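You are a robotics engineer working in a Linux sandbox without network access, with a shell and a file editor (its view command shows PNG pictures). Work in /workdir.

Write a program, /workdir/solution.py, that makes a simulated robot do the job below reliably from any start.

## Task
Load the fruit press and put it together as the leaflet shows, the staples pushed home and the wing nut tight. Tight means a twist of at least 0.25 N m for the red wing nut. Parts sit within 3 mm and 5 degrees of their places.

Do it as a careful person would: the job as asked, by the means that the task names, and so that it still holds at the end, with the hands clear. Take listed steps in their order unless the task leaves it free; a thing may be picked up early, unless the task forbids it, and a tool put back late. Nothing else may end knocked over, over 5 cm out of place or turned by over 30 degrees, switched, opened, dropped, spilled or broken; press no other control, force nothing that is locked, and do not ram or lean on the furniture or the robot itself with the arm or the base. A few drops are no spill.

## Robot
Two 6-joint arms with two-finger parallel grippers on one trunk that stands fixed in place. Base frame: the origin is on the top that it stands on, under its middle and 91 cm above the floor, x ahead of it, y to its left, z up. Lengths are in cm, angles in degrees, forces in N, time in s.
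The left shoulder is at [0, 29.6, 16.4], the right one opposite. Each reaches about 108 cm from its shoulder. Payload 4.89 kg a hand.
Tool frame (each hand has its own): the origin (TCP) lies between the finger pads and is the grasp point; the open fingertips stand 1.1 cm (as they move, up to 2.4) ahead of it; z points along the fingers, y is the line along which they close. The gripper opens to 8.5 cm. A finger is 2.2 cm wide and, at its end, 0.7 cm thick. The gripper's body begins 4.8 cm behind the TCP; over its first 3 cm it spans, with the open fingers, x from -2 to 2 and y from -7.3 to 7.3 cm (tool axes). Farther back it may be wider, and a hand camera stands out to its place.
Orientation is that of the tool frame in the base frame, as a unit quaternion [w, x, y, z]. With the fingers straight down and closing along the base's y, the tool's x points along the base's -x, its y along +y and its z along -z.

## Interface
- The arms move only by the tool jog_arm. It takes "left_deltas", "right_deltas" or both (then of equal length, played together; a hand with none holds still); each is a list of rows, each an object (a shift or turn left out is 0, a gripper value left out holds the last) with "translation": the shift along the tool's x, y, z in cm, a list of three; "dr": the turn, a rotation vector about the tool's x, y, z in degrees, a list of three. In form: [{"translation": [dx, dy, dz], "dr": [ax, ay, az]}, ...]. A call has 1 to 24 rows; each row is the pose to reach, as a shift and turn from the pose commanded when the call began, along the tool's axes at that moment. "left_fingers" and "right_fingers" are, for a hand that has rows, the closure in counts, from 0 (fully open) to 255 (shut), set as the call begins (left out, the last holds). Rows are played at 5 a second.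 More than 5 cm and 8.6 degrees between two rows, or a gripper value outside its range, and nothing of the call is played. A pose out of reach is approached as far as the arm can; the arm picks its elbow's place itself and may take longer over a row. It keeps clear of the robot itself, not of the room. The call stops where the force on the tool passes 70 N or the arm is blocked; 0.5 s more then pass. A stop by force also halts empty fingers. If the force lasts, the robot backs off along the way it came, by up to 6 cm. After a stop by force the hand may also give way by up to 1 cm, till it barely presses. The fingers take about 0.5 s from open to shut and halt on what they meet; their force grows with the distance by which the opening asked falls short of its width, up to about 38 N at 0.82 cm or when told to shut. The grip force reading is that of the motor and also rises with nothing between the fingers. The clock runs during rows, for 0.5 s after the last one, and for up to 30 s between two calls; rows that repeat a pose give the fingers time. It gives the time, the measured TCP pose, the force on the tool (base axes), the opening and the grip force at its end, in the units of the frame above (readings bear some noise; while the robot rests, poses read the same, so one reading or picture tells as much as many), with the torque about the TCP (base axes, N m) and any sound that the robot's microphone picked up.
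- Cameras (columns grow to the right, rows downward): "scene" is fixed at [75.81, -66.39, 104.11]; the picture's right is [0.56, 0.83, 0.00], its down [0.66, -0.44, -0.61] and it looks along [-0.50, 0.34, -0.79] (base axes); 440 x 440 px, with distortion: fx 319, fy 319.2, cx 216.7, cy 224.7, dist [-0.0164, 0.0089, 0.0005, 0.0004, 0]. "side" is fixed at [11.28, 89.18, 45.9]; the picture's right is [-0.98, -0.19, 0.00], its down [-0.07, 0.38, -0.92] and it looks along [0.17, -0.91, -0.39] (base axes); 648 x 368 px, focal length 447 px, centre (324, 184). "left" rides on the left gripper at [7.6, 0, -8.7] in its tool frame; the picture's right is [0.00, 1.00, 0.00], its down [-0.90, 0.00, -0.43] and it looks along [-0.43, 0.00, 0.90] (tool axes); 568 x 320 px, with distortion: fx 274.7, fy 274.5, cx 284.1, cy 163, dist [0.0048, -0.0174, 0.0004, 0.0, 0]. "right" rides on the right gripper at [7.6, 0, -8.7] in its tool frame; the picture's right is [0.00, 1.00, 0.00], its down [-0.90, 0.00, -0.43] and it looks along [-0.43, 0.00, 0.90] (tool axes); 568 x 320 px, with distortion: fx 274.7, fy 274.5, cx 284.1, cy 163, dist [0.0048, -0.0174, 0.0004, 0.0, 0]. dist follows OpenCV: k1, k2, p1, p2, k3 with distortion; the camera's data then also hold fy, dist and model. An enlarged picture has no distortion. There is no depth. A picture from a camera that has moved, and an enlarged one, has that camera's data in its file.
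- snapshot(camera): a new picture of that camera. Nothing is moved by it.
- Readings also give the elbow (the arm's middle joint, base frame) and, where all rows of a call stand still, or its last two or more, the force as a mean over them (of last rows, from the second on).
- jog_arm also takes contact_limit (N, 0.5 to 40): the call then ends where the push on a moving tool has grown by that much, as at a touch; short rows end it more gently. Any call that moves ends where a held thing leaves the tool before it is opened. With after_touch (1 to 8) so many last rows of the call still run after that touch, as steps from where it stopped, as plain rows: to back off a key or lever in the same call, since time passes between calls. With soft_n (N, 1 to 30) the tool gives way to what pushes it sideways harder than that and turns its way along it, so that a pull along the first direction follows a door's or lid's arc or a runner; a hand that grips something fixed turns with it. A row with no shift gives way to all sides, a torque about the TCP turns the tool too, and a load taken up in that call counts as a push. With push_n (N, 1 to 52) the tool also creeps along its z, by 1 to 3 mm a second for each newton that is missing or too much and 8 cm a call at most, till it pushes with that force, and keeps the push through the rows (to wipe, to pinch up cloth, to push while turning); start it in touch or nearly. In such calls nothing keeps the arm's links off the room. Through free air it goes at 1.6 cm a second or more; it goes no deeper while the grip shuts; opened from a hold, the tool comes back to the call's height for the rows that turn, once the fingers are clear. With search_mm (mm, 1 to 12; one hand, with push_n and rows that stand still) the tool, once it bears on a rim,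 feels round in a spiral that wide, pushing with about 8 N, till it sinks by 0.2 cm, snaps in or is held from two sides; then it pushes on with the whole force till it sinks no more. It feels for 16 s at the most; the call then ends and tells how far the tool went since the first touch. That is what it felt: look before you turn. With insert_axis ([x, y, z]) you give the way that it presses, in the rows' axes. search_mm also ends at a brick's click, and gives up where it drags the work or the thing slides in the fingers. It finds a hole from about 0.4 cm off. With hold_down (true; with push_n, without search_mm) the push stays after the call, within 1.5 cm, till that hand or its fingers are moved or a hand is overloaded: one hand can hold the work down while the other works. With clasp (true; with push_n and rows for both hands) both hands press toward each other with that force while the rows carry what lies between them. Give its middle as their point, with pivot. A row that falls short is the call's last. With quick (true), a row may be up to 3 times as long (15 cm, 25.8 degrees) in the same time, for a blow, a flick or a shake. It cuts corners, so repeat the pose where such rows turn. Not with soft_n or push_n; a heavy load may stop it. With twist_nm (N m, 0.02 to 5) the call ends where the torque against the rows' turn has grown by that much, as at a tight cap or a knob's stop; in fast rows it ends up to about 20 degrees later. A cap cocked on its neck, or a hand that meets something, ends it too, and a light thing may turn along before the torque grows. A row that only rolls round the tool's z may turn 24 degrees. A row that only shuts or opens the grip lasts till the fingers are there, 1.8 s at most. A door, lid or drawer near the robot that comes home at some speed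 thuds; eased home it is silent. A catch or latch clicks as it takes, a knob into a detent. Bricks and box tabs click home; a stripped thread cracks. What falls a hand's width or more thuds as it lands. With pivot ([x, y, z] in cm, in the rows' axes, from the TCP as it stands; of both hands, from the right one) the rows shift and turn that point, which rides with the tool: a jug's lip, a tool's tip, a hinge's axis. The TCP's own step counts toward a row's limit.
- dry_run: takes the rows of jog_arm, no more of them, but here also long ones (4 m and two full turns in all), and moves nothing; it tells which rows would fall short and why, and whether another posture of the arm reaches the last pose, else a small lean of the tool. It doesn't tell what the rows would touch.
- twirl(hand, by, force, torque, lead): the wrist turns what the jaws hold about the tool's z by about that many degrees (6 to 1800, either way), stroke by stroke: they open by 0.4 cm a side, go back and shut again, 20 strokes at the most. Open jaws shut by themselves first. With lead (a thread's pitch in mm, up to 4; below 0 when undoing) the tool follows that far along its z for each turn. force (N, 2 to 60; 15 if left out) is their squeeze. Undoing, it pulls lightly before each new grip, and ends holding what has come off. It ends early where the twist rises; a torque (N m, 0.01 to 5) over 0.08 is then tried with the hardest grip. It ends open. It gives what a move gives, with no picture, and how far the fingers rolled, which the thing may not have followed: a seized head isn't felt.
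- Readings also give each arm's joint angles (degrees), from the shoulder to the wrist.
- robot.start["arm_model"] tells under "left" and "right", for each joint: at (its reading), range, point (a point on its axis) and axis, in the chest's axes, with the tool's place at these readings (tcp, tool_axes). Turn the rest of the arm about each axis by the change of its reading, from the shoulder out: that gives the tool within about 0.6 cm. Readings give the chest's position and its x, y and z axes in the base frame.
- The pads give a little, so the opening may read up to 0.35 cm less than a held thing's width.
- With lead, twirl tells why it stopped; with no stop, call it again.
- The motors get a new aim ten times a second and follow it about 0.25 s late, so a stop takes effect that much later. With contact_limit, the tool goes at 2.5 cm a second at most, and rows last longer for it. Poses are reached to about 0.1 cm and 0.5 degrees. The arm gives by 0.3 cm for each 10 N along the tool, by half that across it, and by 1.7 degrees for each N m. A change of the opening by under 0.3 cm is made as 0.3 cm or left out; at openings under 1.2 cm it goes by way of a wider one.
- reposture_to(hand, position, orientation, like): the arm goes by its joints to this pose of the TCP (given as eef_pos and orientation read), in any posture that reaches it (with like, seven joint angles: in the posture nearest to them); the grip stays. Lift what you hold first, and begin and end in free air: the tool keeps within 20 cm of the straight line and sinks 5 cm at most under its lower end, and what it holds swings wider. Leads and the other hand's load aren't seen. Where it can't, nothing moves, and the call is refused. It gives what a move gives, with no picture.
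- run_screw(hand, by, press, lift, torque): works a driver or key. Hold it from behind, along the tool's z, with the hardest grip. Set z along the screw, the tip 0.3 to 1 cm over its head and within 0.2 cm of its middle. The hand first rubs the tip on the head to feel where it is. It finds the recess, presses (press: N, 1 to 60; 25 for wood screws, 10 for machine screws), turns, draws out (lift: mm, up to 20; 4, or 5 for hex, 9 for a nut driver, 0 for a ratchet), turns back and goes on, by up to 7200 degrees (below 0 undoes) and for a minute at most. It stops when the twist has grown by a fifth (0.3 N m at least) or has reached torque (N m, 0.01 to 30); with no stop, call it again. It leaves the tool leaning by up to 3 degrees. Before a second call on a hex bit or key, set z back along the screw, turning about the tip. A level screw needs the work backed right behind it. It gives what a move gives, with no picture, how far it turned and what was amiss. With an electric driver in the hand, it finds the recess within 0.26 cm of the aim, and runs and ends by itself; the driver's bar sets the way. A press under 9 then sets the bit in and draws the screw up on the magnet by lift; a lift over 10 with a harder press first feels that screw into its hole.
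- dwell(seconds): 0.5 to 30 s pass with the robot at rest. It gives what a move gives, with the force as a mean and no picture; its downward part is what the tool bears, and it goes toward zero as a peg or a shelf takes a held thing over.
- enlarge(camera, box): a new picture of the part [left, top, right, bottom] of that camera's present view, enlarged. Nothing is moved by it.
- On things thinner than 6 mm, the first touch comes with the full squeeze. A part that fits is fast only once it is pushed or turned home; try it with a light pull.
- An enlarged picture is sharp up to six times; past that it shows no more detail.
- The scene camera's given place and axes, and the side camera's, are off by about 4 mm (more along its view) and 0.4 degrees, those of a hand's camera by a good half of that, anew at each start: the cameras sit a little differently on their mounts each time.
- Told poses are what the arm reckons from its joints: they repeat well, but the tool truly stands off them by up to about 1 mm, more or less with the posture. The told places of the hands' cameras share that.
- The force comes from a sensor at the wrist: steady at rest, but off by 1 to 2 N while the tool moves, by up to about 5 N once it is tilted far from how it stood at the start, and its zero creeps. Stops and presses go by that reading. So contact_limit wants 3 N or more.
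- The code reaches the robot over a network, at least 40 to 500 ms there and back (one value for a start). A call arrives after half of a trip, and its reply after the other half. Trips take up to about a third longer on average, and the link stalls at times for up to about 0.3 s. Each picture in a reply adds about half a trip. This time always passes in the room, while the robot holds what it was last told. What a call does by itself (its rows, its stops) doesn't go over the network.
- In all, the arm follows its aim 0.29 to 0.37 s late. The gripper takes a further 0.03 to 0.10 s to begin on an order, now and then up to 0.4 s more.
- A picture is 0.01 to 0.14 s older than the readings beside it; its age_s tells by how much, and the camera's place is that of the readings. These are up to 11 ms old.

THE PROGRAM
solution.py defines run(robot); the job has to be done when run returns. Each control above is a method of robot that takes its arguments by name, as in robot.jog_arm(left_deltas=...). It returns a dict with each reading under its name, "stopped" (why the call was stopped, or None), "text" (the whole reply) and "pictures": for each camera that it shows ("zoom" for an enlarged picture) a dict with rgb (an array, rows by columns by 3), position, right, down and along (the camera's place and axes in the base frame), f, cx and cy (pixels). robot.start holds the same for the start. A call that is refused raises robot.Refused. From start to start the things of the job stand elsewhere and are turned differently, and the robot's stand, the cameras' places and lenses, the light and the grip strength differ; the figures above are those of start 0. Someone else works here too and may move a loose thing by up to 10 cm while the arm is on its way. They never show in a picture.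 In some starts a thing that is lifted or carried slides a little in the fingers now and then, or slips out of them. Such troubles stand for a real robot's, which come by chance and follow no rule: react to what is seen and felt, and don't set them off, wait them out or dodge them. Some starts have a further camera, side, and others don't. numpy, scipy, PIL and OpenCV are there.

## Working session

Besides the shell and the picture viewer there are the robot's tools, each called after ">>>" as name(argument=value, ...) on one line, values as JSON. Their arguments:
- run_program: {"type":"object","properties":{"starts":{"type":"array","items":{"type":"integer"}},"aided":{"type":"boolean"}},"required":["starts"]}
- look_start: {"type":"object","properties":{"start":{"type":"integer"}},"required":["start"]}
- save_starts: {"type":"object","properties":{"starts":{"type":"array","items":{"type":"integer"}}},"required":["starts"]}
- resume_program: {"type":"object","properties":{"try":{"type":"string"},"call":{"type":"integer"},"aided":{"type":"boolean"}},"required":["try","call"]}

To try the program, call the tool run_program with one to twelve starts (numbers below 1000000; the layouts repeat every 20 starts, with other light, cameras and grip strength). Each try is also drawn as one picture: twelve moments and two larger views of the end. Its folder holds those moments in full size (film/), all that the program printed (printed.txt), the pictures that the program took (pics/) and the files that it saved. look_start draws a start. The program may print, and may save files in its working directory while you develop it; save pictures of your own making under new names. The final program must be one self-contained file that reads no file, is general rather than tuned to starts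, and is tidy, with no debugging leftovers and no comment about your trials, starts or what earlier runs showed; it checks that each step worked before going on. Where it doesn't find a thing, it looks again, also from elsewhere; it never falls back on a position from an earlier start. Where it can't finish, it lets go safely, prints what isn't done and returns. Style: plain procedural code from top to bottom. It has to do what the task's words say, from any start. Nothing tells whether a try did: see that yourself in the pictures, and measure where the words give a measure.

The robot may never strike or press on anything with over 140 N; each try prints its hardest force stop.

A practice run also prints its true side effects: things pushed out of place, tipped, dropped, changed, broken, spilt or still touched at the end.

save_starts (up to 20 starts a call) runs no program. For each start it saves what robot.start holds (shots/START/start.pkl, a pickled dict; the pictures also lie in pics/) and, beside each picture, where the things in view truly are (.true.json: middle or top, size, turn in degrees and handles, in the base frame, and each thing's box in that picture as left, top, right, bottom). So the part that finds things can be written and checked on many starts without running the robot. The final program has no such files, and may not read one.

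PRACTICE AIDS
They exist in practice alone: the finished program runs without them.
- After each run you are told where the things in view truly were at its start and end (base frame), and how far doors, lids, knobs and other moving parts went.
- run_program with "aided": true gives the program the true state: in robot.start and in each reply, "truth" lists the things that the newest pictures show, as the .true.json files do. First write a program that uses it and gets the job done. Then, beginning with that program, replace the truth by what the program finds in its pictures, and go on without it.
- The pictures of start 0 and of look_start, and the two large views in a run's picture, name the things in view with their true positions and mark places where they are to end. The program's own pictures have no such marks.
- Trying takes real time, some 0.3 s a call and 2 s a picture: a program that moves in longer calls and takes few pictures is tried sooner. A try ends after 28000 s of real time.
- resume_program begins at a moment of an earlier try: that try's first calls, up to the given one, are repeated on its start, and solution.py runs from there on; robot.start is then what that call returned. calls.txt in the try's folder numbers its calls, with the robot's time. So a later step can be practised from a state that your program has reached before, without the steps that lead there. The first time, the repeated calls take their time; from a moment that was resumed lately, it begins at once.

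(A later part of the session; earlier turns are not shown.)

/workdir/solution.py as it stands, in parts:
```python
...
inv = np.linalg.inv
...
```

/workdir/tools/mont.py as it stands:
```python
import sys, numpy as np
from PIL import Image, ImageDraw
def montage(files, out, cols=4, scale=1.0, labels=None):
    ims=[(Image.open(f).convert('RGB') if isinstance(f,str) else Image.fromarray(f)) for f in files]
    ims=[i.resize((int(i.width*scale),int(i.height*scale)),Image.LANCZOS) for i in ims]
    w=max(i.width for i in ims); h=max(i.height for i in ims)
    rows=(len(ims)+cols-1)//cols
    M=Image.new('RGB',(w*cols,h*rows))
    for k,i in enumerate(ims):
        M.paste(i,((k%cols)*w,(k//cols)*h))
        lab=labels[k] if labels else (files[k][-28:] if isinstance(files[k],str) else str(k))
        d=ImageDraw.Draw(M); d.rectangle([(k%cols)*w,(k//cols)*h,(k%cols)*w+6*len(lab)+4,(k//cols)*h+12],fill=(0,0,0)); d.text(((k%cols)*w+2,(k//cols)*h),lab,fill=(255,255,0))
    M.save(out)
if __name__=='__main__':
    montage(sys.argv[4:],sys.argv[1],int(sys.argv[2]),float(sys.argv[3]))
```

>>> run_program(starts=[0,1,3,4,5,6,8,9,10,12,13,14])

```text
start 0: the program ran to its end; ended at 48 s after 31 calls; force stops 0; side effects: none; picture: runs/006_start0/film.png
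truly, at the start (base frame, cm): fruit press pan middle [37.4, -0.8, 9.5], turned -88.0 degrees; press basket half middle [48.0, 35.0, 5.5], turned -88.0 degrees; basket staple middle [25.4, 31.3, 4.0], turned -93.0 degrees; apple pulp bag middle [36.4, -49.4, 2.6], turned -1.0 degrees; half moon board middle [17.9, -33.1, 2.2], turned -46.0 degrees; pressing block middle [37.9, 41.2, 2.0], turned 111.0 degrees; press basket half middle [34.3, 26.3, 5.5], turned -93.0 degrees; basket staple middle [25.7, 36.3, 4.0], turned -93.0 degrees; apple pulp bag middle [35.1, -20.6, 3.8], turned -112.0 degrees; half moon board middle [17.1, -9.6, 1.4], turned -68.0 degrees; pressing block middle [13.5, 15.1, 1.2], turned -93.0 degrees; pressure plate middle [23.1, -47.3, 2.0], turned -12.0 degrees; brass thrust washer middle [34.1, -42.0, 2.2], turned -89.0 degrees; red wing nut middle [34.0, -35.2, 2.7], turned 1.0 degrees; fruit press leaflet middle [62.2, -1.5, 13.3], turned -92.0 degrees
truly, at the end (base frame, cm): fruit press pan middle [37.4, -0.8, 9.5], turned -88.0 degrees; press basket half middle [48.0, 35.0, 5.5], turned -88.0 degrees; basket staple middle [25.4, 31.3, 4.0], turned -93.0 degrees; apple pulp bag middle [36.4, -49.4, 2.6], turned -1.0 degrees; half moon board middle [17.9, -33.1, 2.2], turned -46.0 degrees; pressing block middle [37.9, 41.2, 2.0], turned 111.0 degrees; press basket half middle [34.3, 26.3, 5.5], turned -93.0 degrees; basket staple middle [25.7, 36.3, 4.0], turned -93.0 degrees; apple pulp bag middle [35.1, -20.6, 3.8], turned -112.0 degrees; half moon board middle [17.1, -9.6, 1.4], turned -68.0 degrees; pressing block middle [13.5, 15.1, 1.2], turned -93.0 degrees; pressure plate middle [23.1, -47.3, 2.0], turned -12.0 degrees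; brass thrust washer middle [34.1, -42.0, 2.2], turned -89.0 degrees; red wing nut middle [34.0, -35.2, 2.7], turned 1.0 degrees; dark press board middle [35.5, -31.5, 1.6], turned -89.0 degrees; beech press board middle [35.2, 26.2, 1.9], turned -93.0 degrees

start 1: the program ran to its end; ended at 64 s after 31 calls; force stops 0; side effects: none; picture: runs/006_start1/film.png
truly, at the start (base frame, cm): fruit press pan middle [37.7, 0.3, 9.5], turned -89.0 degrees; press basket half middle [51.5, 34.4, 5.1], turned -123.0 degrees; basket staple middle [25.4, 34.9, 4.0], turned -92.0 degrees; apple pulp bag middle [15.7, -8.5, 2.6], turned 50.0 degrees; half moon board middle [42.8, -19.6, 2.6], turned -154.0 degrees; pressing block middle [46.9, 18.7, 2.4], turned -10.0 degrees; press basket half middle [34.4, 30.1, 5.5], turned -92.0 degrees; basket staple middle [25.6, 39.9, 4.0], turned -92.0 degrees; apple pulp bag middle [38.9, -49.9, 2.6], turned 179.0 degrees; half moon board middle [14.3, -25.0, 1.4], turned -87.0 degrees; pressing block middle [22.9, 19.4, 2.4], turned 34.0 degrees; pressure plate middle [21.8, -41.3, 2.4], turned 179.0 degrees; brass thrust washer middle [33.0, -41.9, 2.2], turned -92.0 degrees; red wing nut middle [33.3, -35.1, 2.7], turned -2.0 degrees; fruit press leaflet middle [62.7, -0.1, 13.3], turned -93.0 degrees; dark press board middle [34.9, -31.5, 1.6], turned -92.0 degrees
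truly, at the end (base frame, cm): fruit press pan middle [37.7, 0.3, 9.5], turned -89.0 degrees; press basket half middle [51.5, 34.4, 5.1], turned -123.0 degrees; basket staple middle [25.4, 34.9, 4.0], turned -92.0 degrees; apple pulp bag middle [15.7, -8.5, 2.6], turned 50.0 degrees; half moon board middle [42.8, -19.6, 2.6], turned -154.0 degrees; pressing block middle [46.9, 18.7, 2.4], turned -10.0 degrees; press basket half middle [34.4, 30.1, 5.5], turned -92.0 degrees; basket staple middle [25.6, 39.9, 4.0], turned -92.0 degrees; apple pulp bag middle [38.9, -49.9, 2.6], turned 179.0 degrees; half moon board middle [14.3, -25.0, 1.4], turned -87.0 degrees; pressing block middle [22.9, 19.4, 2.4], turned 34.0 degrees; pressure plate middle [21.8, -41.3, 2.4], turned 179.0 degrees; brass thrust washer middle [33.0, -41.9, 2.2], turned -92.0 degrees; red wing nut middle [33.3, -35.1, 2.7], turned -2.0 degrees; dark press board middle [34.9, -31.5, 1.6], turned -92.0 degrees; beech press board middle [35.2, 30.0, 1.9], turned -92.0 degrees

start 3: the program ran to its end; ended at 53 s after 31 calls; force stops 0; side effects: none; picture: runs/006_start3/film.png
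truly, at the start (base frame, cm): fruit press pan middle [37.2, -0.9, 9.5], turned -91.0 degrees; press basket half middle [47.8, 29.2, 5.1], turned -32.0 degrees; basket staple middle [24.0, 32.1, 4.0], turned -90.0 degrees; apple pulp bag middle [35.0, -16.0, 3.5], turned -173.0 degrees; half moon board middle [42.1, -49.7, 1.4], turned -171.0 degrees; pressing block middle [26.7, 45.6, 1.2], turned -57.0 degrees; press basket half middle [33.0, 27.6, 5.5], turned -90.0 degrees; basket staple middle [24.0, 37.1, 4.0], turned -90.0 degrees; apple pulp bag middle [13.8, -2.4, 2.6], turned 7.0 degrees; half moon board middle [12.4, -25.9, 1.4], turned 48.0 degrees; pressing block middle [12.8, 24.0, 1.2], turned -5.0 degrees; pressure plate middle [50.7, -38.7, 2.4], turned 159.0 degrees; brass thrust washer middle [34.3, -41.8, 2.2], turned -90.0 degrees; red wing nut middle [34.3, -35.0, 2.7], turned 0.0 degrees; fruit press leaflet middle [65.9, -1.1, 13.3], turned -90.0 degrees; dark press board middle [35.8, -31.4, 1.6], turned -90.0 degrees
truly, at the end (base frame, cm): fruit press pan middle [37.2, -0.9, 9.5], turned -91.0 degrees; press basket half middle [47.8, 29.2, 5.1], turned -32.0 degrees; basket staple middle [24.0, 32.1, 4.0], turned -90.0 degrees; apple pulp bag middle [35.0, -16.0, 3.5], turned -173.0 degrees; half moon board middle [42.1, -49.7, 1.4], turned -171.0 degrees; pressing block middle [26.7, 45.6, 1.2], turned -57.0 degrees; press basket half middle [33.0, 27.6, 5.5], turned -90.0 degrees; basket staple middle [24.0, 37.1, 4.0], turned -90.0 degrees; apple pulp bag middle [13.8, -2.4, 2.6], turned 7.0 degrees; half moon board middle [12.4, -25.9, 1.4], turned 48.0 degrees; pressing block middle [12.8, 24.0, 1.2], turned -5.0 degrees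; pressure plate middle [50.7, -38.7, 2.4], turned 159.0 degrees; brass thrust washer middle [34.3, -41.8, 2.2], turned -90.0 degrees; red wing nut middle [34.3, -35.0, 2.7], turned 0.0 degrees; dark press board middle [35.8, -31.4, 1.6], turned -90.0 degrees; beech press board middle [33.9, 27.6, 1.9], turned -90.0 degrees

start 4: the program ran to its end; ended at 60 s after 31 calls; force stops 0; side effects: none; picture: runs/006_start4/film.png
truly, at the start (base frame, cm): fruit press pan middle [36.5, -2.3, 9.5], turned -85.0 degrees; press basket half middle [51.9, 35.2, 4.3], turned 126.0 degrees; basket staple middle [23.1, 31.9, 4.0], turned -83.0 degrees; apple pulp bag middle [54.5, -34.3, 2.6], turned 76.0 degrees; half moon board middle [15.0, -7.3, 1.4], turned -47.0 degrees; pressing block middle [15.7, 32.8, 1.9], turned 44.0 degrees; press basket half middle [32.7, 28.5, 5.5], turned -83.0 degrees; basket staple middle [22.5, 36.8, 4.0], turned -83.0 degrees; apple pulp bag middle [32.6, -23.6, 3.8], turned -64.0 degrees; half moon board middle [15.2, -24.2, 2.0], turned 158.0 degrees; pressing block middle [30.7, 45.2, 1.1], turned 103.0 degrees; pressure plate middle [44.4, -20.8, 2.4], turned -84.0 degrees; brass thrust washer middle [32.3, -40.8, 2.2], turned -91.0 degrees; red wing nut middle [32.5, -34.0, 2.7], turned -1.0 degrees; fruit press leaflet middle [64.3, 2.3, 13.3], turned -90.0 degrees; dark press board middle [34.0, -30.4, 1.6], turned -91.0 degrees
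truly, at the end (base frame, cm): fruit press pan middle [36.5, -2.3, 9.5], turned -85.0 degrees; press basket half middle [51.9, 35.2, 4.3], turned 126.0 degrees; basket staple middle [23.1, 31.9, 4.0], turned -83.0 degrees; apple pulp bag middle [54.5, -34.3, 2.6], turned 76.0 degrees; half moon board middle [15.0, -7.3, 1.4], turned -47.0 degrees; pressing block middle [15.7, 32.8, 1.9], turned 44.0 degrees; press basket half middle [32.7, 28.5, 5.5], turned -83.0 degrees; basket staple middle [22.5, 36.8, 4.0], turned -83.0 degrees; apple pulp bag middle [32.6, -23.6, 3.8], turned -64.0 degrees; half moon board middle [15.2, -24.2, 2.0], turned 158.0 degrees; pressing block middle [30.7, 45.2, 1.1], turned 103.0 degrees; pressure plate middle [44.4, -20.8, 2.4], turned -84.0 degrees; brass thrust washer middle [32.3, -40.8, 2.2], turned -91.0 degrees; red wing nut middle [32.5, -34.0, 2.7], turned -1.0 degrees; dark press board middle [34.0, -30.4, 1.6], turned -91.0 degrees; beech press board middle [33.5, 28.6, 1.9], turned -83.0 degrees

start 5: the program ran to its end; ended at 58 s after 31 calls; force stops 0; side effects: none; picture: runs/006_start5/film.png
truly, at the start (base frame, cm): fruit press pan middle [36.3, 3.9, 9.5], turned -82.0 degrees; press basket half middle [50.7, 42.3, 5.1], turned -9.0 degrees; basket staple middle [22.8, 38.6, 4.0], turned -84.0 degrees; apple pulp bag middle [43.0, -43.4, 2.6], turned -7.0 degrees; half moon board middle [31.7, -15.8, 2.6], turned -17.0 degrees; pressing block middle [45.6, 29.2, 2.4], turned -20.0 degrees; press basket half middle [32.3, 35.1, 5.5], turned -84.0 degrees; basket staple middle [22.3, 43.6, 4.0], turned -84.0 degrees; apple pulp bag middle [13.6, -28.4, 3.0], turned 128.0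 degrees; half moon board middle [19.9, -41.1, 2.0], turned -6.0 degrees; pressing block middle [15.9, 5.8, 1.2], turned -146.0 degrees; pressure plate middle [48.9, -30.3, 2.2], turned 101.0 degrees; brass thrust washer middle [31.8, -35.5, 2.2], turned -90.0 degrees; red wing nut middle [31.8, -28.7, 2.7], turned 0.0 degrees; fruit press leaflet middle [63.2, 3.5, 13.3], turned -88.0 degrees; dark press board middle [33.4, -25.1, 1.6], turned -90.0 degrees
truly, at the end (base frame, cm): fruit press pan middle [36.3, 3.9, 9.5], turned -82.0 degrees; press basket half middle [50.7, 42.3, 5.1], turned -9.0 degrees; basket staple middle [22.8, 38.6, 4.0], turned -84.0 degrees; apple pulp bag middle [43.0, -43.4, 2.6], turned -7.0 degrees; half moon board middle [31.7, -15.8, 2.6], turned -17.0 degrees; pressing block middle [45.6, 29.2, 2.4], turned -20.0 degrees; press basket half middle [32.3, 35.1, 5.5], turned -84.0 degrees; basket staple middle [22.3, 43.6, 4.0], turned -84.0 degrees; apple pulp bag middle [13.6, -28.4, 3.0], turned 128.0 degrees; half moon board middle [19.9, -41.1, 2.0], turned -6.0 degrees; pressing block middle [15.9, 5.8, 1.2], turned -146.0 degrees; pressure plate middle [48.9, -30.3, 2.2], turned 101.0 degrees; brass thrust washer middle [31.8, -35.5, 2.2], turned -90.0 degrees; red wing nut middle [31.8, -28.7, 2.7], turned 0.0 degrees; beech press board middle [33.2, 35.1, 1.9], turned -84.0 degrees; dark press board middle [33.4, -25.1, 1.6], turned -90.0 degrees

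start 6: the program ran to its end; ended at 51 s after 31 calls; force stops 0; side effects: none; picture: runs/006_start6/film.png
truly, at the start (base frame, cm): fruit press pan middle [30.0, 3.5, 9.5], turned -90.0 degrees; press basket half middle [45.6, 40.4, 5.2], turned 143.0 degrees; basket staple middle [20.1, 39.1, 4.0], turned -86.0 degrees; apple pulp bag middle [41.1, -15.0, 3.8], turned 59.0 degrees; half moon board middle [19.8, -18.3, 2.6], turned 176.0 degrees; pressing block middle [26.5, 50.5, 1.2], turned 104.0 degrees; press basket half middle [29.4, 35.2, 5.5], turned -86.0 degrees; basket staple middle [19.7, 44.1, 4.0], turned -86.0 degrees; apple pulp bag middle [31.9, -19.5, 3.8], turned -90.0 degrees; half moon board middle [9.1, -29.1, 1.4], turned -176.0 degrees; pressing block middle [40.7, 22.6, 2.4], turned -165.0 degrees; pressure plate middle [48.6, -30.8, 1.8], turned 59.0 degrees; brass thrust washer middle [28.5, -36.9, 2.2], turned -90.0 degrees; red wing nut middle [28.5, -30.1, 2.7], turned 0.0 degrees; fruit press leaflet middle [59.2, 4.9, 13.3], turned -89.0 degrees; dark press board middle [30.0, -26.5, 1.6], turned -90.0 degrees
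truly, at the end (base frame, cm): fruit press pan middle [30.0, 3.5, 9.5], turned -90.0 degrees; press basket half middle [45.6, 40.4, 5.2], turned 143.0 degrees; basket staple middle [20.1, 39.1, 4.0], turned -86.0 degrees; apple pulp bag middle [41.1, -15.0, 3.8], turned 59.0 degrees; half moon board middle [19.8, -18.3, 2.6], turned 176.0 degrees; pressing block middle [26.5, 50.5, 1.2], turned 104.0 degrees; press basket half middle [29.4, 35.2, 5.5], turned -86.0 degrees; basket staple middle [19.7, 44.1, 4.0], turned -86.0 degrees; apple pulp bag middle [31.9, -19.5, 3.8], turned -90.0 degrees; half moon board middle [9.1, -29.1, 1.4], turned -176.0 degrees; pressing block middle [40.7, 22.6, 2.4], turned -165.0 degrees; pressure plate middle [48.6, -30.8, 1.8], turned 59.0 degrees; brass thrust washer middle [28.5, -36.9, 2.2], turned -90.0 degrees; red wing nut middle [28.5, -30.1, 2.7], turned 0.0 degrees; beech press board middle [30.3, 35.2, 1.9], turned -86.0 degrees; dark press board middle [30.0, -26.5, 1.6], turned -90.0 degrees

start 8: the program ran to its end; ended at 54 s after 31 calls; force stops 0; side effects: none; picture: runs/006_start8/film.png
truly, at the start (base frame, cm): fruit press pan middle [37.0, -0.5, 9.5], turned -89.0 degrees; press basket half middle [53.8, 25.5, 5.3], turned -180.0 degrees; basket staple middle [24.6, 32.4, 4.0], turned -92.0 degrees; apple pulp bag middle [45.4, -24.5, 3.8], turned -90.0 degrees; half moon board middle [30.0, -23.0, 2.6], turned -137.0 degrees; pressing block middle [14.2, 7.7, 1.2], turned 1.0 degrees; press basket half middle [33.6, 27.6, 5.5], turned -92.0 degrees; basket staple middle [24.8, 37.4, 4.0], turned -92.0 degrees; apple pulp bag middle [22.2, -43.7, 3.8], turned -20.0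 degrees; half moon board middle [14.2, -20.0, 1.4], turned 106.0 degrees; pressing block middle [17.4, 21.2, 2.0], turned -123.0 degrees; pressure plate middle [46.3, -37.0, 2.4], turned -80.0 degrees; brass thrust washer middle [33.5, -41.9, 2.2], turned -90.0 degrees; red wing nut middle [33.5, -35.1, 2.7], turned 0.0 degrees; fruit press leaflet middle [62.0, -0.1, 13.3], turned -88.0 degrees; dark press board middle [35.0, -31.5, 1.6], turned -90.0 degrees
truly, at the end (base frame, cm): fruit press pan middle [37.0, -0.5, 9.5], turned -89.0 degrees; press basket half middle [53.8, 25.5, 5.3], turned -180.0 degrees; basket staple middle [24.6, 32.4, 4.0], turned -92.0 degrees; apple pulp bag middle [45.4, -24.5, 3.8], turned -90.0 degrees; half moon board middle [30.0, -23.0, 2.6], turned -137.0 degrees; pressing block middle [14.2, 7.7, 1.2], turned 1.0 degrees; press basket half middle [33.6, 27.6, 5.5], turned -92.0 degrees; basket staple middle [24.8, 37.4, 4.0], turned -92.0 degrees; apple pulp bag middle [22.2, -43.7, 3.8], turned -20.0 degrees; half moon board middle [14.2, -20.0, 1.4], turned 106.0 degrees; pressing block middle [17.4, 21.2, 2.0], turned -123.0 degrees; pressure plate middle [46.3, -37.0, 2.4], turned -80.0 degrees; brass thrust washer middle [33.5, -41.9, 2.2], turned -90.0 degrees; red wing nut middle [33.5, -35.1, 2.7], turned 0.0 degrees; dark press board middle [35.0, -31.5, 1.6], turned -90.0 degrees; beech press board middle [34.4, 27.5, 1.9], turned -92.0 degrees

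start 9: the program ran to its end; ended at 64 s after 31 calls; force stops 0; side effects: none; picture: runs/006_start9/film.png
truly, at the start (base frame, cm): fruit press pan middle [37.6, 6.7, 9.5], turned -91.0 degrees; press basket half middle [46.7, 37.9, 5.5], turned -127.0 degrees; basket staple middle [25.2, 39.3, 4.0], turned -95.0 degrees; apple pulp bag middle [18.2, -26.9, 3.1], turned 84.0 degrees; half moon board middle [27.5, -14.0, 2.6], turned 103.0 degrees; pressing block middle [16.9, 9.3, 1.2], turned -1.0 degrees; press basket half middle [34.0, 34.1, 5.5], turned -95.0 degrees; basket staple middle [25.6, 44.3, 4.0], turned -95.0 degrees; apple pulp bag middle [44.0, -26.8, 3.8], turned 85.0 degrees; half moon board middle [21.7, -39.0, 2.2], turned -13.0 degrees; pressing block middle [15.6, -1.9, 1.2], turned 60.0 degrees; pressure plate middle [53.0, -23.3, 1.9], turned -178.0 degrees; brass thrust washer middle [34.4, -34.4, 2.2], turned -89.0 degrees; red wing nut middle [34.4, -27.6, 2.7], turned 1.0 degrees; fruit press leaflet middle [62.7, 4.6, 13.3], turned -91.0 degrees; dark press board middle [35.8, -24.0, 1.6], turned -89.0 degrees
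truly, at the end (base frame, cm): fruit press pan middle [37.6, 6.7, 9.5], turned -91.0 degrees; press basket half middle [46.7, 37.9, 5.5], turned -127.0 degrees; basket staple middle [25.2, 39.3, 4.0], turned -95.0 degrees; apple pulp bag middle [18.2, -26.9, 3.1], turned 84.0 degrees; half moon board middle [27.5, -14.0, 2.6], turned 103.0 degrees; pressing block middle [16.9, 9.3, 1.2], turned -1.0 degrees; press basket half middle [34.0, 34.1, 5.5], turned -95.0 degrees; basket staple middle [25.6, 44.3, 4.0], turned -95.0 degrees; apple pulp bag middle [44.0, -26.8, 3.8], turned 85.0 degrees; half moon board middle [21.7, -39.0, 2.2], turned -13.0 degrees; pressing block middle [15.6, -1.9, 1.2], turned 60.0 degrees; pressure plate middle [53.0, -23.3, 1.9], turned -178.0 degrees; brass thrust washer middle [34.4, -34.4, 2.2], turned -89.0 degrees; red wing nut middle [34.4, -27.6, 2.7], turned 1.0 degrees; beech press board middle [34.8, 34.0, 1.9], turned -95.0 degrees; dark press board middle [35.8, -24.0, 1.6], turned -89.0 degrees

start 10: the program ran to its end; ended at 49 s after 31 calls; force stops 0; side effects: none; picture: runs/006_start10/film.png
truly, at the start (base frame, cm): fruit press pan middle [32.5, -1.7, 9.5], turned -92.0 degrees; press basket half middle [43.7, 33.5, 5.5], turned -81.0 degrees; basket staple middle [23.6, 34.7, 4.0], turned -81.0 degrees; apple pulp bag middle [44.7, -20.6, 3.8], turned -77.0 degrees; half moon board middle [33.3, -22.9, 2.6], turned -50.0 degrees; pressing block middle [32.5, 48.4, 1.1], turned 18.0 degrees; press basket half middle [33.3, 31.8, 5.5], turned -81.0 degrees; basket staple middle [22.7, 39.6, 4.0], turned -81.0 degrees; apple pulp bag middle [16.2, -20.7, 2.6], turned -153.0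 degrees; half moon board middle [23.1, -41.1, 2.6], turned -114.0 degrees; pressing block middle [41.9, 20.1, 2.4], turned 89.0 degrees; pressure plate middle [42.7, -47.7, 1.9], turned -175.0 degrees; brass thrust washer middle [34.4, -41.8, 2.2], turned -91.0 degrees; red wing nut middle [34.5, -35.0, 2.7], turned -1.0 degrees; fruit press leaflet middle [63.0, -1.5, 13.3], turned -90.0 degrees; dark press board middle [36.0, -31.4, 1.6], turned -91.0 degrees
truly, at the end (base frame, cm): fruit press pan middle [32.5, -1.7, 9.5], turned -92.0 degrees; press basket half middle [43.7, 33.5, 5.5], turned -81.0 degrees; basket staple middle [23.6, 34.7, 4.0], turned -81.0 degrees; apple pulp bag middle [44.7, -20.6, 3.8], turned -77.0 degrees; half moon board middle [33.3, -22.9, 2.6], turned -50.0 degrees; pressing block middle [32.5, 48.4, 1.1], turned 18.0 degrees; press basket half middle [33.3, 31.8, 5.5], turned -81.0 degrees; basket staple middle [22.7, 39.6, 4.0], turned -81.0 degrees; apple pulp bag middle [16.2, -20.7, 2.6], turned -153.0 degrees; half moon board middle [23.1, -41.1, 2.6], turned -114.0 degrees; pressing block middle [41.9, 20.1, 2.4], turned 89.0 degrees; pressure plate middle [42.7, -47.7, 1.9], turned -175.0 degrees; brass thrust washer middle [34.4, -41.8, 2.2], turned -91.0 degrees; red wing nut middle [34.5, -35.0, 2.7], turned -1.0 degrees; dark press board middle [36.0, -31.4, 1.6], turned -91.0 degrees; beech press board middle [34.2, 31.9, 1.9], turned -81.0 degrees

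start 12: the program ran to its end; ended at 54 s after 31 calls; force stops 0; side effects: none; picture: runs/006_start12/film.png
truly, at the start (base frame, cm): fruit press pan middle [35.0, -1.5, 9.5], turned -90.0 degrees; press basket half middle [56.4, 40.3, 3.3], turned -67.0 degrees; basket staple middle [25.4, 34.9, 4.0], turned -87.0 degrees; apple pulp bag middle [48.3, -27.3, 3.8], turned 12.0 degrees; half moon board middle [29.0, -20.6, 2.6], turned -92.0 degrees; pressing block middle [24.9, 16.3, 2.3], turned -44.0 degrees; press basket half middle [34.8, 31.0, 5.5], turned -87.0 degrees; basket staple middle [25.2, 39.9, 4.0], turned -87.0 degrees; apple pulp bag middle [33.0, -50.2, 2.6], turned 0.0 degrees; half moon board middle [22.3, -41.9, 2.6], turned -81.0 degrees; pressing block middle [17.4, 1.6, 1.2], turned -163.0 degrees; pressure plate middle [47.3, -43.1, 2.4], turned 103.0 degrees; brass thrust washer middle [33.5, -41.9, 2.2], turned -90.0 degrees; red wing nut middle [33.5, -35.1, 2.7], turned 0.0 degrees; fruit press leaflet middle [63.1, 0.7, 13.3], turned -89.0 degrees; dark press board middle [35.0, -31.5, 1.6], turned -90.0 degrees
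truly, at the end (base frame, cm): fruit press pan middle [35.0, -1.5, 9.5], turned -90.0 degrees; press basket half middle [56.4, 40.3, 3.3], turned -67.0 degrees; basket staple middle [25.4, 34.9, 4.0], turned -87.0 degrees; apple pulp bag middle [48.3, -27.3, 3.8], turned 12.0 degrees; half moon board middle [29.0, -20.6, 2.6], turned -92.0 degrees; pressing block middle [24.9, 16.3, 2.3], turned -44.0 degrees; press basket half middle [34.8, 31.0, 5.5], turned -87.0 degrees; basket staple middle [25.2, 39.9, 4.0], turned -87.0 degrees; apple pulp bag middle [33.0, -50.2, 2.6], turned 0.0 degrees; half moon board middle [22.3, -41.9, 2.6], turned -81.0 degrees; pressing block middle [17.4, 1.6, 1.2], turned -163.0 degrees; pressure plate middle [47.3, -43.1, 2.4], turned 103.0 degrees; brass thrust washer middle [33.5, -41.9, 2.2], turned -90.0 degrees; red wing nut middle [33.5, -35.1, 2.7], turned 0.0 degrees; dark press board middle [35.0, -31.5, 1.6], turned -90.0 degrees; beech press board middle [35.7, 31.0, 1.9], turned -87.0 degrees

start 13: the program ran to its end; ended at 53 s after 31 calls; force stops 0; side effects: none; picture: runs/006_start13/film.png
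truly, at the start (base frame, cm): fruit press pan middle [37.8, -1.5, 9.5], turned -84.0 degrees; press basket half middle [57.2, 36.4, 3.3], turned -18.0 degrees; basket staple middle [26.6, 33.3, 4.0], turned -89.0 degrees; apple pulp bag middle [46.8, -22.2, 3.8], turned -118.0 degrees; half moon board middle [15.3, -13.9, 1.4], turned -74.0 degrees; pressing block middle [25.5, 16.5, 2.4], turned -42.0 degrees; press basket half middle [35.8, 29.0, 5.5], turned -89.0 degrees; basket staple middle [26.5, 38.3, 4.0], turned -89.0 degrees; apple pulp bag middle [54.5, -38.5, 3.3], turned -10.0 degrees; half moon board middle [30.8, -23.9, 2.6], turned -53.0 degrees; pressing block middle [21.9, 47.0, 1.2], turned 91.0 degrees; pressure plate middle [16.5, -28.0, 1.2], turned -107.0 degrees; brass thrust washer middle [34.2, -40.9, 2.2], turned -93.0 degrees; red wing nut middle [34.5, -34.1, 2.7], turned -3.0 degrees; fruit press leaflet middle [63.0, -1.5, 13.3], turned -90.0 degrees; dark press board middle [36.1, -30.6, 1.6], turned -93.0 degrees
truly, at the end (base frame, cm): fruit press pan middle [37.8, -1.5, 9.5], turned -84.0 degrees; press basket half middle [57.2, 36.4, 3.3], turned -18.0 degrees; basket staple middle [26.6, 33.3, 4.0], turned -89.0 degrees; apple pulp bag middle [46.8, -22.2, 3.8], turned -118.0 degrees; half moon board middle [15.3, -13.9, 1.4], turned -74.0 degrees; pressing block middle [25.5, 16.5, 2.4], turned -42.0 degrees; press basket half middle [35.8, 29.0, 5.5], turned -89.0 degrees; basket staple middle [26.5, 38.3, 4.0], turned -89.0 degrees; apple pulp bag middle [54.5, -38.5, 3.3], turned -10.0 degrees; half moon board middle [30.8, -23.9, 2.6], turned -53.0 degrees; pressing block middle [21.9, 47.0, 1.2], turned 91.0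 degrees; pressure plate middle [16.5, -28.0, 1.2], turned -107.0 degrees; brass thrust washer middle [34.2, -40.9, 2.2], turned -93.0 degrees; red wing nut middle [34.5, -34.1, 2.7], turned -3.0 degrees; dark press board middle [36.1, -30.6, 1.6], turned -93.0 degrees; beech press board middle [36.7, 29.0, 1.9], turned -89.0 degrees

start 14: the program ran to its end; ended at 49 s after 31 calls; force stops 0; side effects: none; picture: runs/006_start14/film.png
truly, at the start (base frame, cm): fruit press pan middle [34.5, -0.4, 9.5], turned -92.0 degrees; press basket half middle [47.9, 34.6, 5.5], turned -59.0 degrees; basket staple middle [26.0, 35.9, 4.0], turned -94.0 degrees; apple pulp bag middle [40.6, -25.1, 3.8], turned -78.0 degrees; half moon board middle [27.0, -24.4, 2.6], turned 143.0 degrees; pressing block middle [22.0, 29.0, 2.4], turned 167.0 degrees; press basket half middle [34.8, 30.7, 5.5], turned -94.0 degrees; basket staple middle [26.4, 40.8, 4.0], turned -94.0 degrees; apple pulp bag middle [13.3, -1.0, 2.6], turned -9.0 degrees; half moon board middle [21.8, -43.6, 2.6], turned 4.0 degrees; pressing block middle [35.7, 46.4, 2.0], turned 132.0 degrees; pressure plate middle [44.1, -40.4, 2.4], turned -148.0 degrees; brass thrust washer middle [32.6, -41.8, 2.2], turned -82.0 degrees; red wing nut middle [31.6, -35.1, 2.7], turned 8.0 degrees; fruit press leaflet middle [63.1, -2.2, 13.3], turned -91.0 degrees; table card middle [91.5, -2.5, 2.3], turned -55.0 degrees
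truly, at the end (base frame, cm): fruit press pan middle [34.5, -0.4, 9.5], turned -92.0 degrees; press basket half middle [47.9, 34.6, 5.5], turned -59.0 degrees; basket staple middle [26.0, 35.9, 4.0], turned -94.0 degrees; apple pulp bag middle [40.6, -25.1, 3.8], turned -78.0 degrees; half moon board middle [27.0, -24.4, 2.6], turned 143.0 degrees; pressing block middle [22.0, 29.0, 2.4], turned 167.0 degrees; press basket half middle [34.8, 30.7, 5.5], turned -94.0 degrees; basket staple middle [26.4, 40.8, 4.0], turned -94.0 degrees; apple pulp bag middle [13.3, -1.0, 2.6], turned -9.0 degrees; half moon board middle [21.8, -43.6, 2.6], turned 4.0 degrees; pressing block middle [35.7, 46.4, 2.0], turned 132.0 degrees; pressure plate middle [44.1, -40.4, 2.4], turned -148.0 degrees; brass thrust washer middle [32.6, -41.8, 2.2], turned -82.0 degrees; red wing nut middle [31.6, -35.1, 2.7], turned 8.0 degrees; dark press board middle [32.6, -31.3, 1.6], turned -82.0 degrees; beech press board middle [35.7, 30.7, 1.9], turned -94.0 degrees
```

```bash
cd /workdir; ls runs
```

```text
002_start0
003_start0
004_start0
005_start0
006_start0
006_start1
006_start10
006_start12
006_start13
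006_start14
006_start3
006_start4
006_start5
006_start6
006_start8
006_start9
```

```bash
cd /workdir
python3 - <<'EOF'
import sys,pickle,numpy as np; sys.path.insert(0,'/workdir/tools')
from mont import montage
N=[('8','left0'),('8','left2'),('8','left3'),('13','left0'),('13','right2'),('13','right3'),('6','right0'),('6','right2'),('6','right3')]
montage([pickle.load(open(f'runs/006_start{s}/{n}.pkl','rb'))['rgb'][::-1,::-1].copy() for s,n in N],'v/a.png',3,1.0,[a+b for a,b in N])
EOF
```

```text
(no output)
```

View /workdir/v/a.png

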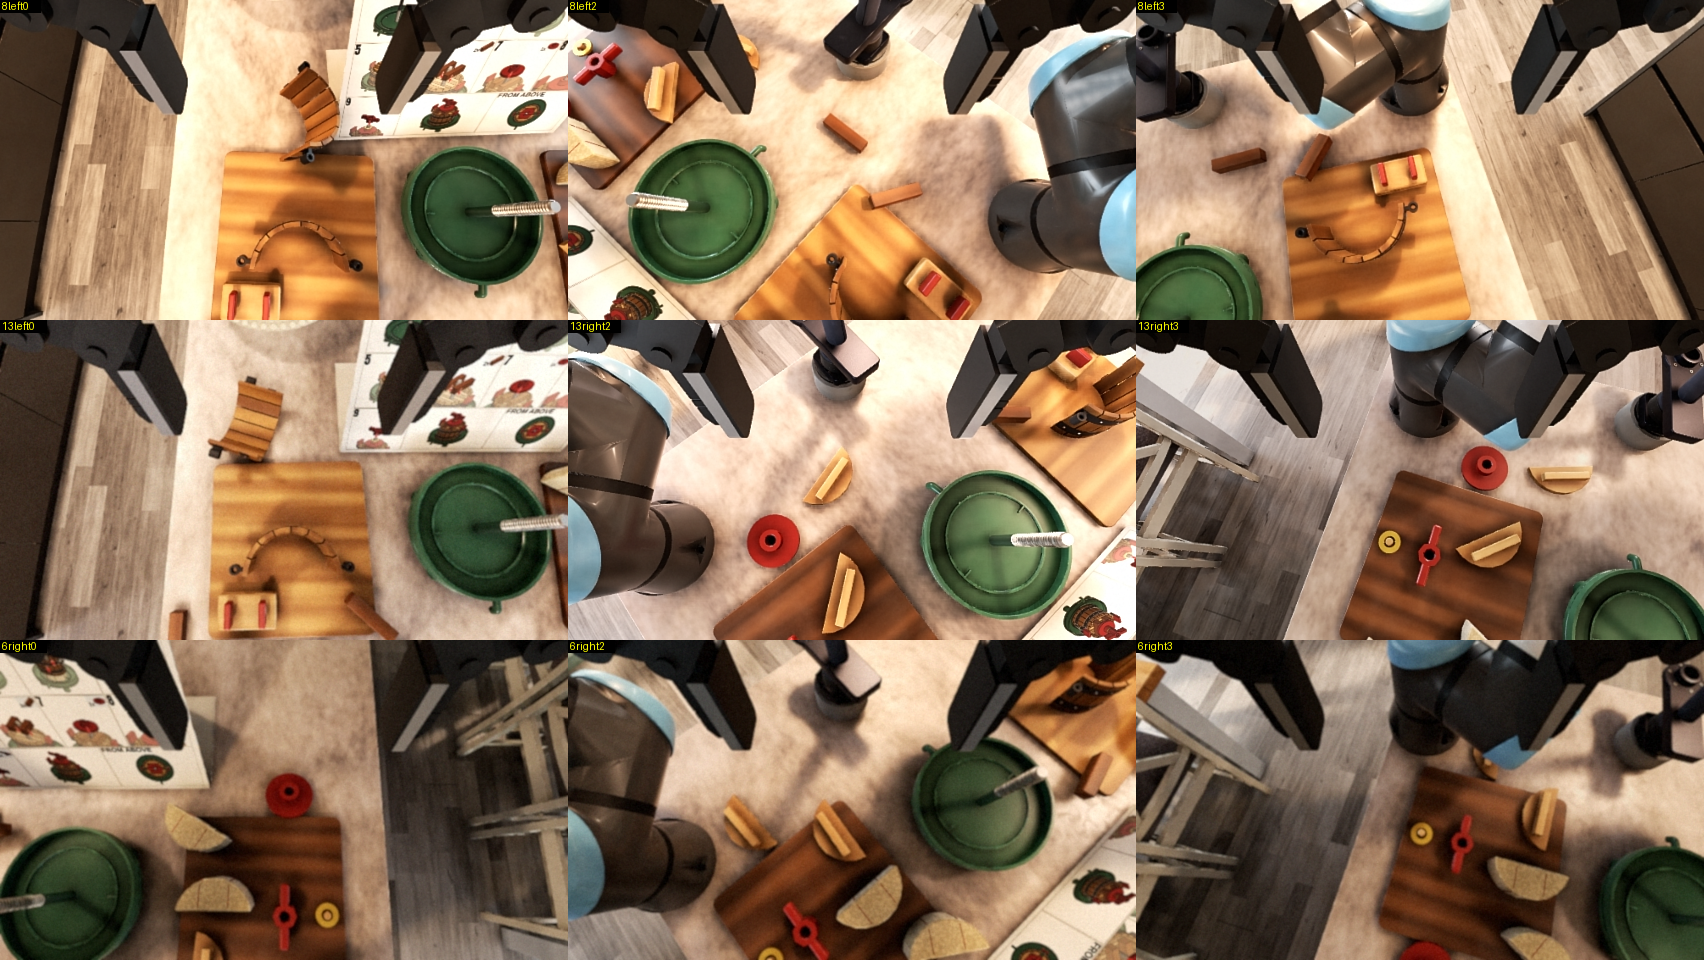

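```bash
cd /workdir; mkdir -p src
cat > src/10_geometry.py <<'EOF'
"""Loads the fruit press and puts it together in the order of its leaflet.

Lengths are in cm, angles in degrees, forces in N; poses are 4 x 4 matrices in the base frame.
The press frame has its origin under the spindle, x along the basket's seam and the spout at -y.
"""
import cv2
import numpy as np
from numpy.linalg import inv, norm
from scipy.spatial.transform import Rotation


# ---------------------------------------------------------------- poses

def frame(axes=np.eye(3), origin=(0, 0, 0)):
    pose = np.eye(4)
    pose[:3, :3], pose[:3, 3] = axes, origin
    return pose


def shift(x=0.0, y=0.0, z=0.0):
    return frame(origin=(x, y, z))


def turn(x=0.0, y=0.0, z=0.0):
    """The pose that is turned by this rotation vector."""
    return frame(cv2.Rodrigues(np.radians([x, y, z]).astype(float))[0])


def rotation_vector(pose):
    return Rotation.from_matrix(pose[:3, :3]).as_rotvec(degrees=True)


def moved(pose, points):
    return np.asarray(points, float) @ pose[:3, :3].T + pose[:3, 3]


def unit(vectors):
    return vectors / (norm(vectors, axis=-1, keepdims=True) + 1e-9)


def yaw_of(pose):
    return np.degrees(np.arctan2(pose[1, 0] - pose[0, 1], pose[0, 0] + pose[1, 1]))


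def tilt_of(pose):
    return np.degrees(np.arccos(np.clip(pose[2, 2], -1, 1)))


def wrapped(angle, period=360.0):
    return (angle + period / 2) % period - period / 2


def turned_about(pose, point, vector):
    """The pose after a turn by a rotation vector (base axes) about a point."""
    return shift(*point) @ turn(*vector) @ shift(*-np.asarray(point)) @ pose

EOF
cat > src/20_shapes.py <<'EOF'

# ---------------------------------------------------------------- shapes
# A shape holds convex solids (rows of face planes) and samples of its edges (rows of point,
# direction, the normals of both faces, and 1 where the edge shows only as an outline).

def arc(radius, first=0.0, last=360.0, count=24, centre=(0, 0)):
    angles = np.radians(np.linspace(first, last, count, endpoint=last - first != 360))
    return np.c_[np.cos(angles), np.sin(angles)] * radius + centre


def rectangle(x0, x1, y0, y1):
    return np.array([[x0, y0], [x1, y0], [x1, y1], [x0, y1]], float)


def segment(radius, flat, count=13):
    angle = np.degrees(np.arcsin(flat / radius))
    return arc(radius, angle, 180 - angle, count)


def side_normals(outline):
    along = unit(np.roll(outline, -1, axis=0) - outline)
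    return np.c_[along[:, 1], -along[:, 0], np.zeros(len(outline))]


def solid(outline, low, high):
    normals = side_normals(outline)
    sides = np.c_[normals, -(normals[:, :2] * outline).sum(1)]
    return np.vstack([sides, [0, 0, 1, -high], [0, 0, -1, low]])


def edge(start, end, first, second, outline_only=0, spacing=0.4):
    start, end = np.array(start, float), np.array(end, float)
    count = max(1, int(round(norm(end - start) / spacing)))
    points = start + (end - start) * ((np.arange(count) + 0.5) / count)[:, None]
    return np.c_[points, np.tile(np.r_[unit(end - start), first, second, outline_only], (count, 1))]


def rim(outline, height, facing=1, closed=True, spacing=0.4):
    """The edges of an outline at one height, between a level face and the sides."""
    pairs = zip(outline, np.roll(outline, -1, axis=0), side_normals(outline))
    rows = [edge([*a, height], [*b, height], (0, 0, facing), n, 0, spacing) for a, b, n in pairs]
    return np.vstack(rows if closed else rows[:-1])


def uprights(outline, low, high, spacing=0.4):
    normals = side_normals(outline)
    corners = zip(outline, np.roll(normals, 1, axis=0), normals)
    return np.vstack([edge([*p, low], [*p, high], a, b, a @ b > 0.8, spacing) for p, a, b in corners])


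def prism(outline, low, high, spacing=0.4):
    edges = [rim(outline, high, 1, True, spacing), rim(outline, low, -1, True, spacing), uprights(outline, low, high, spacing)]
    return {'solids': [solid(outline, low, high)], 'edges': np.vstack(edges)}


def marks(*edges):
    return {'solids': [], 'edges': np.vstack(edges)}


def bulk(*solids):
    return {'solids': list(solids), 'edges': np.zeros((0, 13))}


def hole(radius, height, centre=(0, 0), count=16):
    edges = rim(arc(radius, count=count, centre=centre), height, spacing=0.3)
    edges[:, 9:12] = (0, 0, 1)
    return marks(edges)


def placed(pose, shape):
    edges = shape['edges'].copy()
    edges[:, :3] = moved(pose, edges[:, :3])
    for column in (3, 6, 9):
        edges[:, column:column + 3] = edges[:, column:column + 3] @ pose[:3, :3].T
    return {'solids': [planes @ inv(pose) for planes in shape['solids']], 'edges': edges}


def depth_outside(planes, points):
    """How far the points are outside a convex solid at least; negative inside it."""
    return (points @ planes[:, :3].T + planes[:, 3]).max(-1)


def joined(*shapes):
    """One shape from several, without the edges that are buried in it."""
    solids = [planes for shape in shapes for planes in shape['solids']]
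    edges = np.vstack([shape['edges'] for shape in shapes])
    for planes in solids:
        edges = edges[depth_outside(planes, edges[:, :3]) > -0.08]
    low, high = edges[:, :3].min(0), edges[:, :3].max(0)
    return {'solids': solids, 'edges': edges, 'middle': (low + high) / 2, 'reach': norm(high - low) / 2}


FLOOR, SPINDLE_TOP, SPINDLE_RADIUS = 4.0, 19.0, 0.8
PAN_RADIUS, PAN_RIM = 10.8, 5.6
LUG_X, LUG_Y, LUG_TOP = 8.1, 1.1, 7.0
PIN_LENGTH = 2.2


def pan_shape():
    outer, inner = arc(PAN_RADIUS - 0.03, count=48), arc(PAN_RADIUS - 0.43, count=48)
    ring = [hole(radius, FLOOR + 0.3, count=48) for radius in (6.9, 7.2)]
    wall = [solid(np.vstack([arc(PAN_RADIUS, a, a + 22.5, 2), arc(PAN_RADIUS - 0.4, a, a + 22.5, 2)[::-1]]), FLOOR, PAN_RIM)
            for a in np.arange(0, 360, 22.5)]
    tabs = [marks(rim(rectangle(a, b, -0.15, 0.15), FLOOR + 0.3, spacing=0.2)) for a, b in ((5.8, 6.9), (-6.9, -5.8))]
    spout = [edge((x, -11.2, 3.6), (x, -12.8, 3.6), (0, 0, 1), (0, 0, 1), 0, 0.2) for x in (-0.6, 0.6)]
    spindle = arc(SPINDLE_RADIUS, count=16)
    return joined(bulk(solid(arc(PAN_RADIUS, count=16), 0, FLOOR), *wall, solid(rectangle(-0.6, 0.6, -13.3, -10), 1.5, 3.6)),
                  marks(rim(outer, PAN_RIM, spacing=0.8), rim(inner, PAN_RIM, spacing=0.8), *spout), *ring, *tabs,
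                  bulk(solid(spindle, FLOOR, SPINDLE_TOP - 0.25)), marks(uprights(spindle, FLOOR + 0.5, SPINDLE_TOP - 0.5, 0.6)),
                  hole(0.6, SPINDLE_TOP))


def half_shape():
    inner, outer, hoop = segment(6.1, 0.2, 17), segment(6.75, 0.2, 17), segment(6.9, 0.35, 17)
    wall = np.vstack([outer, inner[::-1]])
    staves = [solid(np.array([outer[i], outer[i + 2], inner[i + 2], inner[i]]) * 1.008, 0, 8.5) for i in range(0, 16, 2)]
    hoops = np.vstack([rim(hoop, height, closed=False) for height in (1.3, 2.7, 5.6, 7.0)])
    hoops[:, 6:9] = hoops[:, 9:12]
    gaps = []
    for i in range(2, 16, 2):
        inward = np.r_[-unit(inner[i]), 0]
        gaps += [edge([*inner[i], 8.5], [*outer[i], 8.5], (0, 0, 1), (0, 0, 1), 0, 0.3),
                 edge([*inner[i], 0.3], [*inner[i], 8.2], inward, inward, 0, 1.0)]
    lugs = []
    for x in (-LUG_X, LUG_X):
        lugs += [prism(arc(0.8, count=16, centre=(x, LUG_Y)), LUG_TOP - 1.8, LUG_TOP), hole(0.42, LUG_TOP, (x, LUG_Y), 10)]
    return joined(bulk(*staves), marks(rim(wall, 8.5), rim(wall, 0, -1), uprights(wall, 0, 8.5), hoops, *gaps), *lugs)


SHAPES = {
    'pan': pan_shape(),
    'bag': joined(prism(segment(5.7, 1.0), 0, 5.2)),
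    'half': half_shape(),
    'staple': joined(prism(rectangle(-0.5, 0.5, -1.8, 1.8), PIN_LENGTH, 4.8, 0.25),
                     *[prism(arc(0.3, count=12, centre=(0, y)), 0, PIN_LENGTH, 0.25) for y in (-LUG_Y, LUG_Y)]),
    'moon': joined(prism(segment(6.0, 0.9), 0, 1.2), prism(rectangle(-4, 4, 2.45, 3.85), 1.2, 2.8)),
    'block': joined(prism(rectangle(-1.1, 1.1, -4.3, 4.3), 0, 2.4)),
    'plate': joined(prism(arc(4.3, count=32), 0, 0.9), prism(arc(1.7), 0.9, 2.4), hole(0.95, 2.4)),
    'washer': joined(prism(arc(1.8), 0, 0.4), hole(0.95, 0.4)),
    'nut': joined(prism(arc(1.8, count=8), 0, 3.0), prism(rectangle(1.5, 4.8, -0.7, 0.7), 1.2, 3.0),
                  prism(rectangle(-4.8, -1.5, -0.7, 0.7), 1.2, 3.0), hole(0.95, 3.0, count=8)),
}

EOF
cat > tools/measure.py <<'EOF'
"""dev: draw metric grids / backproject pixels for measuring"""
import pickle, numpy as np, cv2
def cam(z):
    T=np.eye(4); T[:3,:3]=np.c_[z['right'],z['down'],z['along']]; T[:3,3]=z['position']; return T
def ortho(z,centre,h,half,ppc=60,yaw=0):
    n=int(2*half*ppc); g=(np.arange(n)+0.5)/ppc-half
    X,Y=np.meshgrid(g,-g); c,s=np.cos(np.radians(yaw)),np.sin(np.radians(yaw))
    P=np.stack([centre[0]+c*X-s*Y,centre[1]+s*X+c*Y,np.full_like(X,h)],-1)-z['position']
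    d=P@z['along']; u=z['cx']+z['f']*(P@z['right'])/d-0.5; v=z['cy']+z['f']*(P@z['down'])/d-0.5
    return cv2.remap(z['rgb'],u.astype('f4'),v.astype('f4'),cv2.INTER_CUBIC)
EOF
```

```text
(no output)
```

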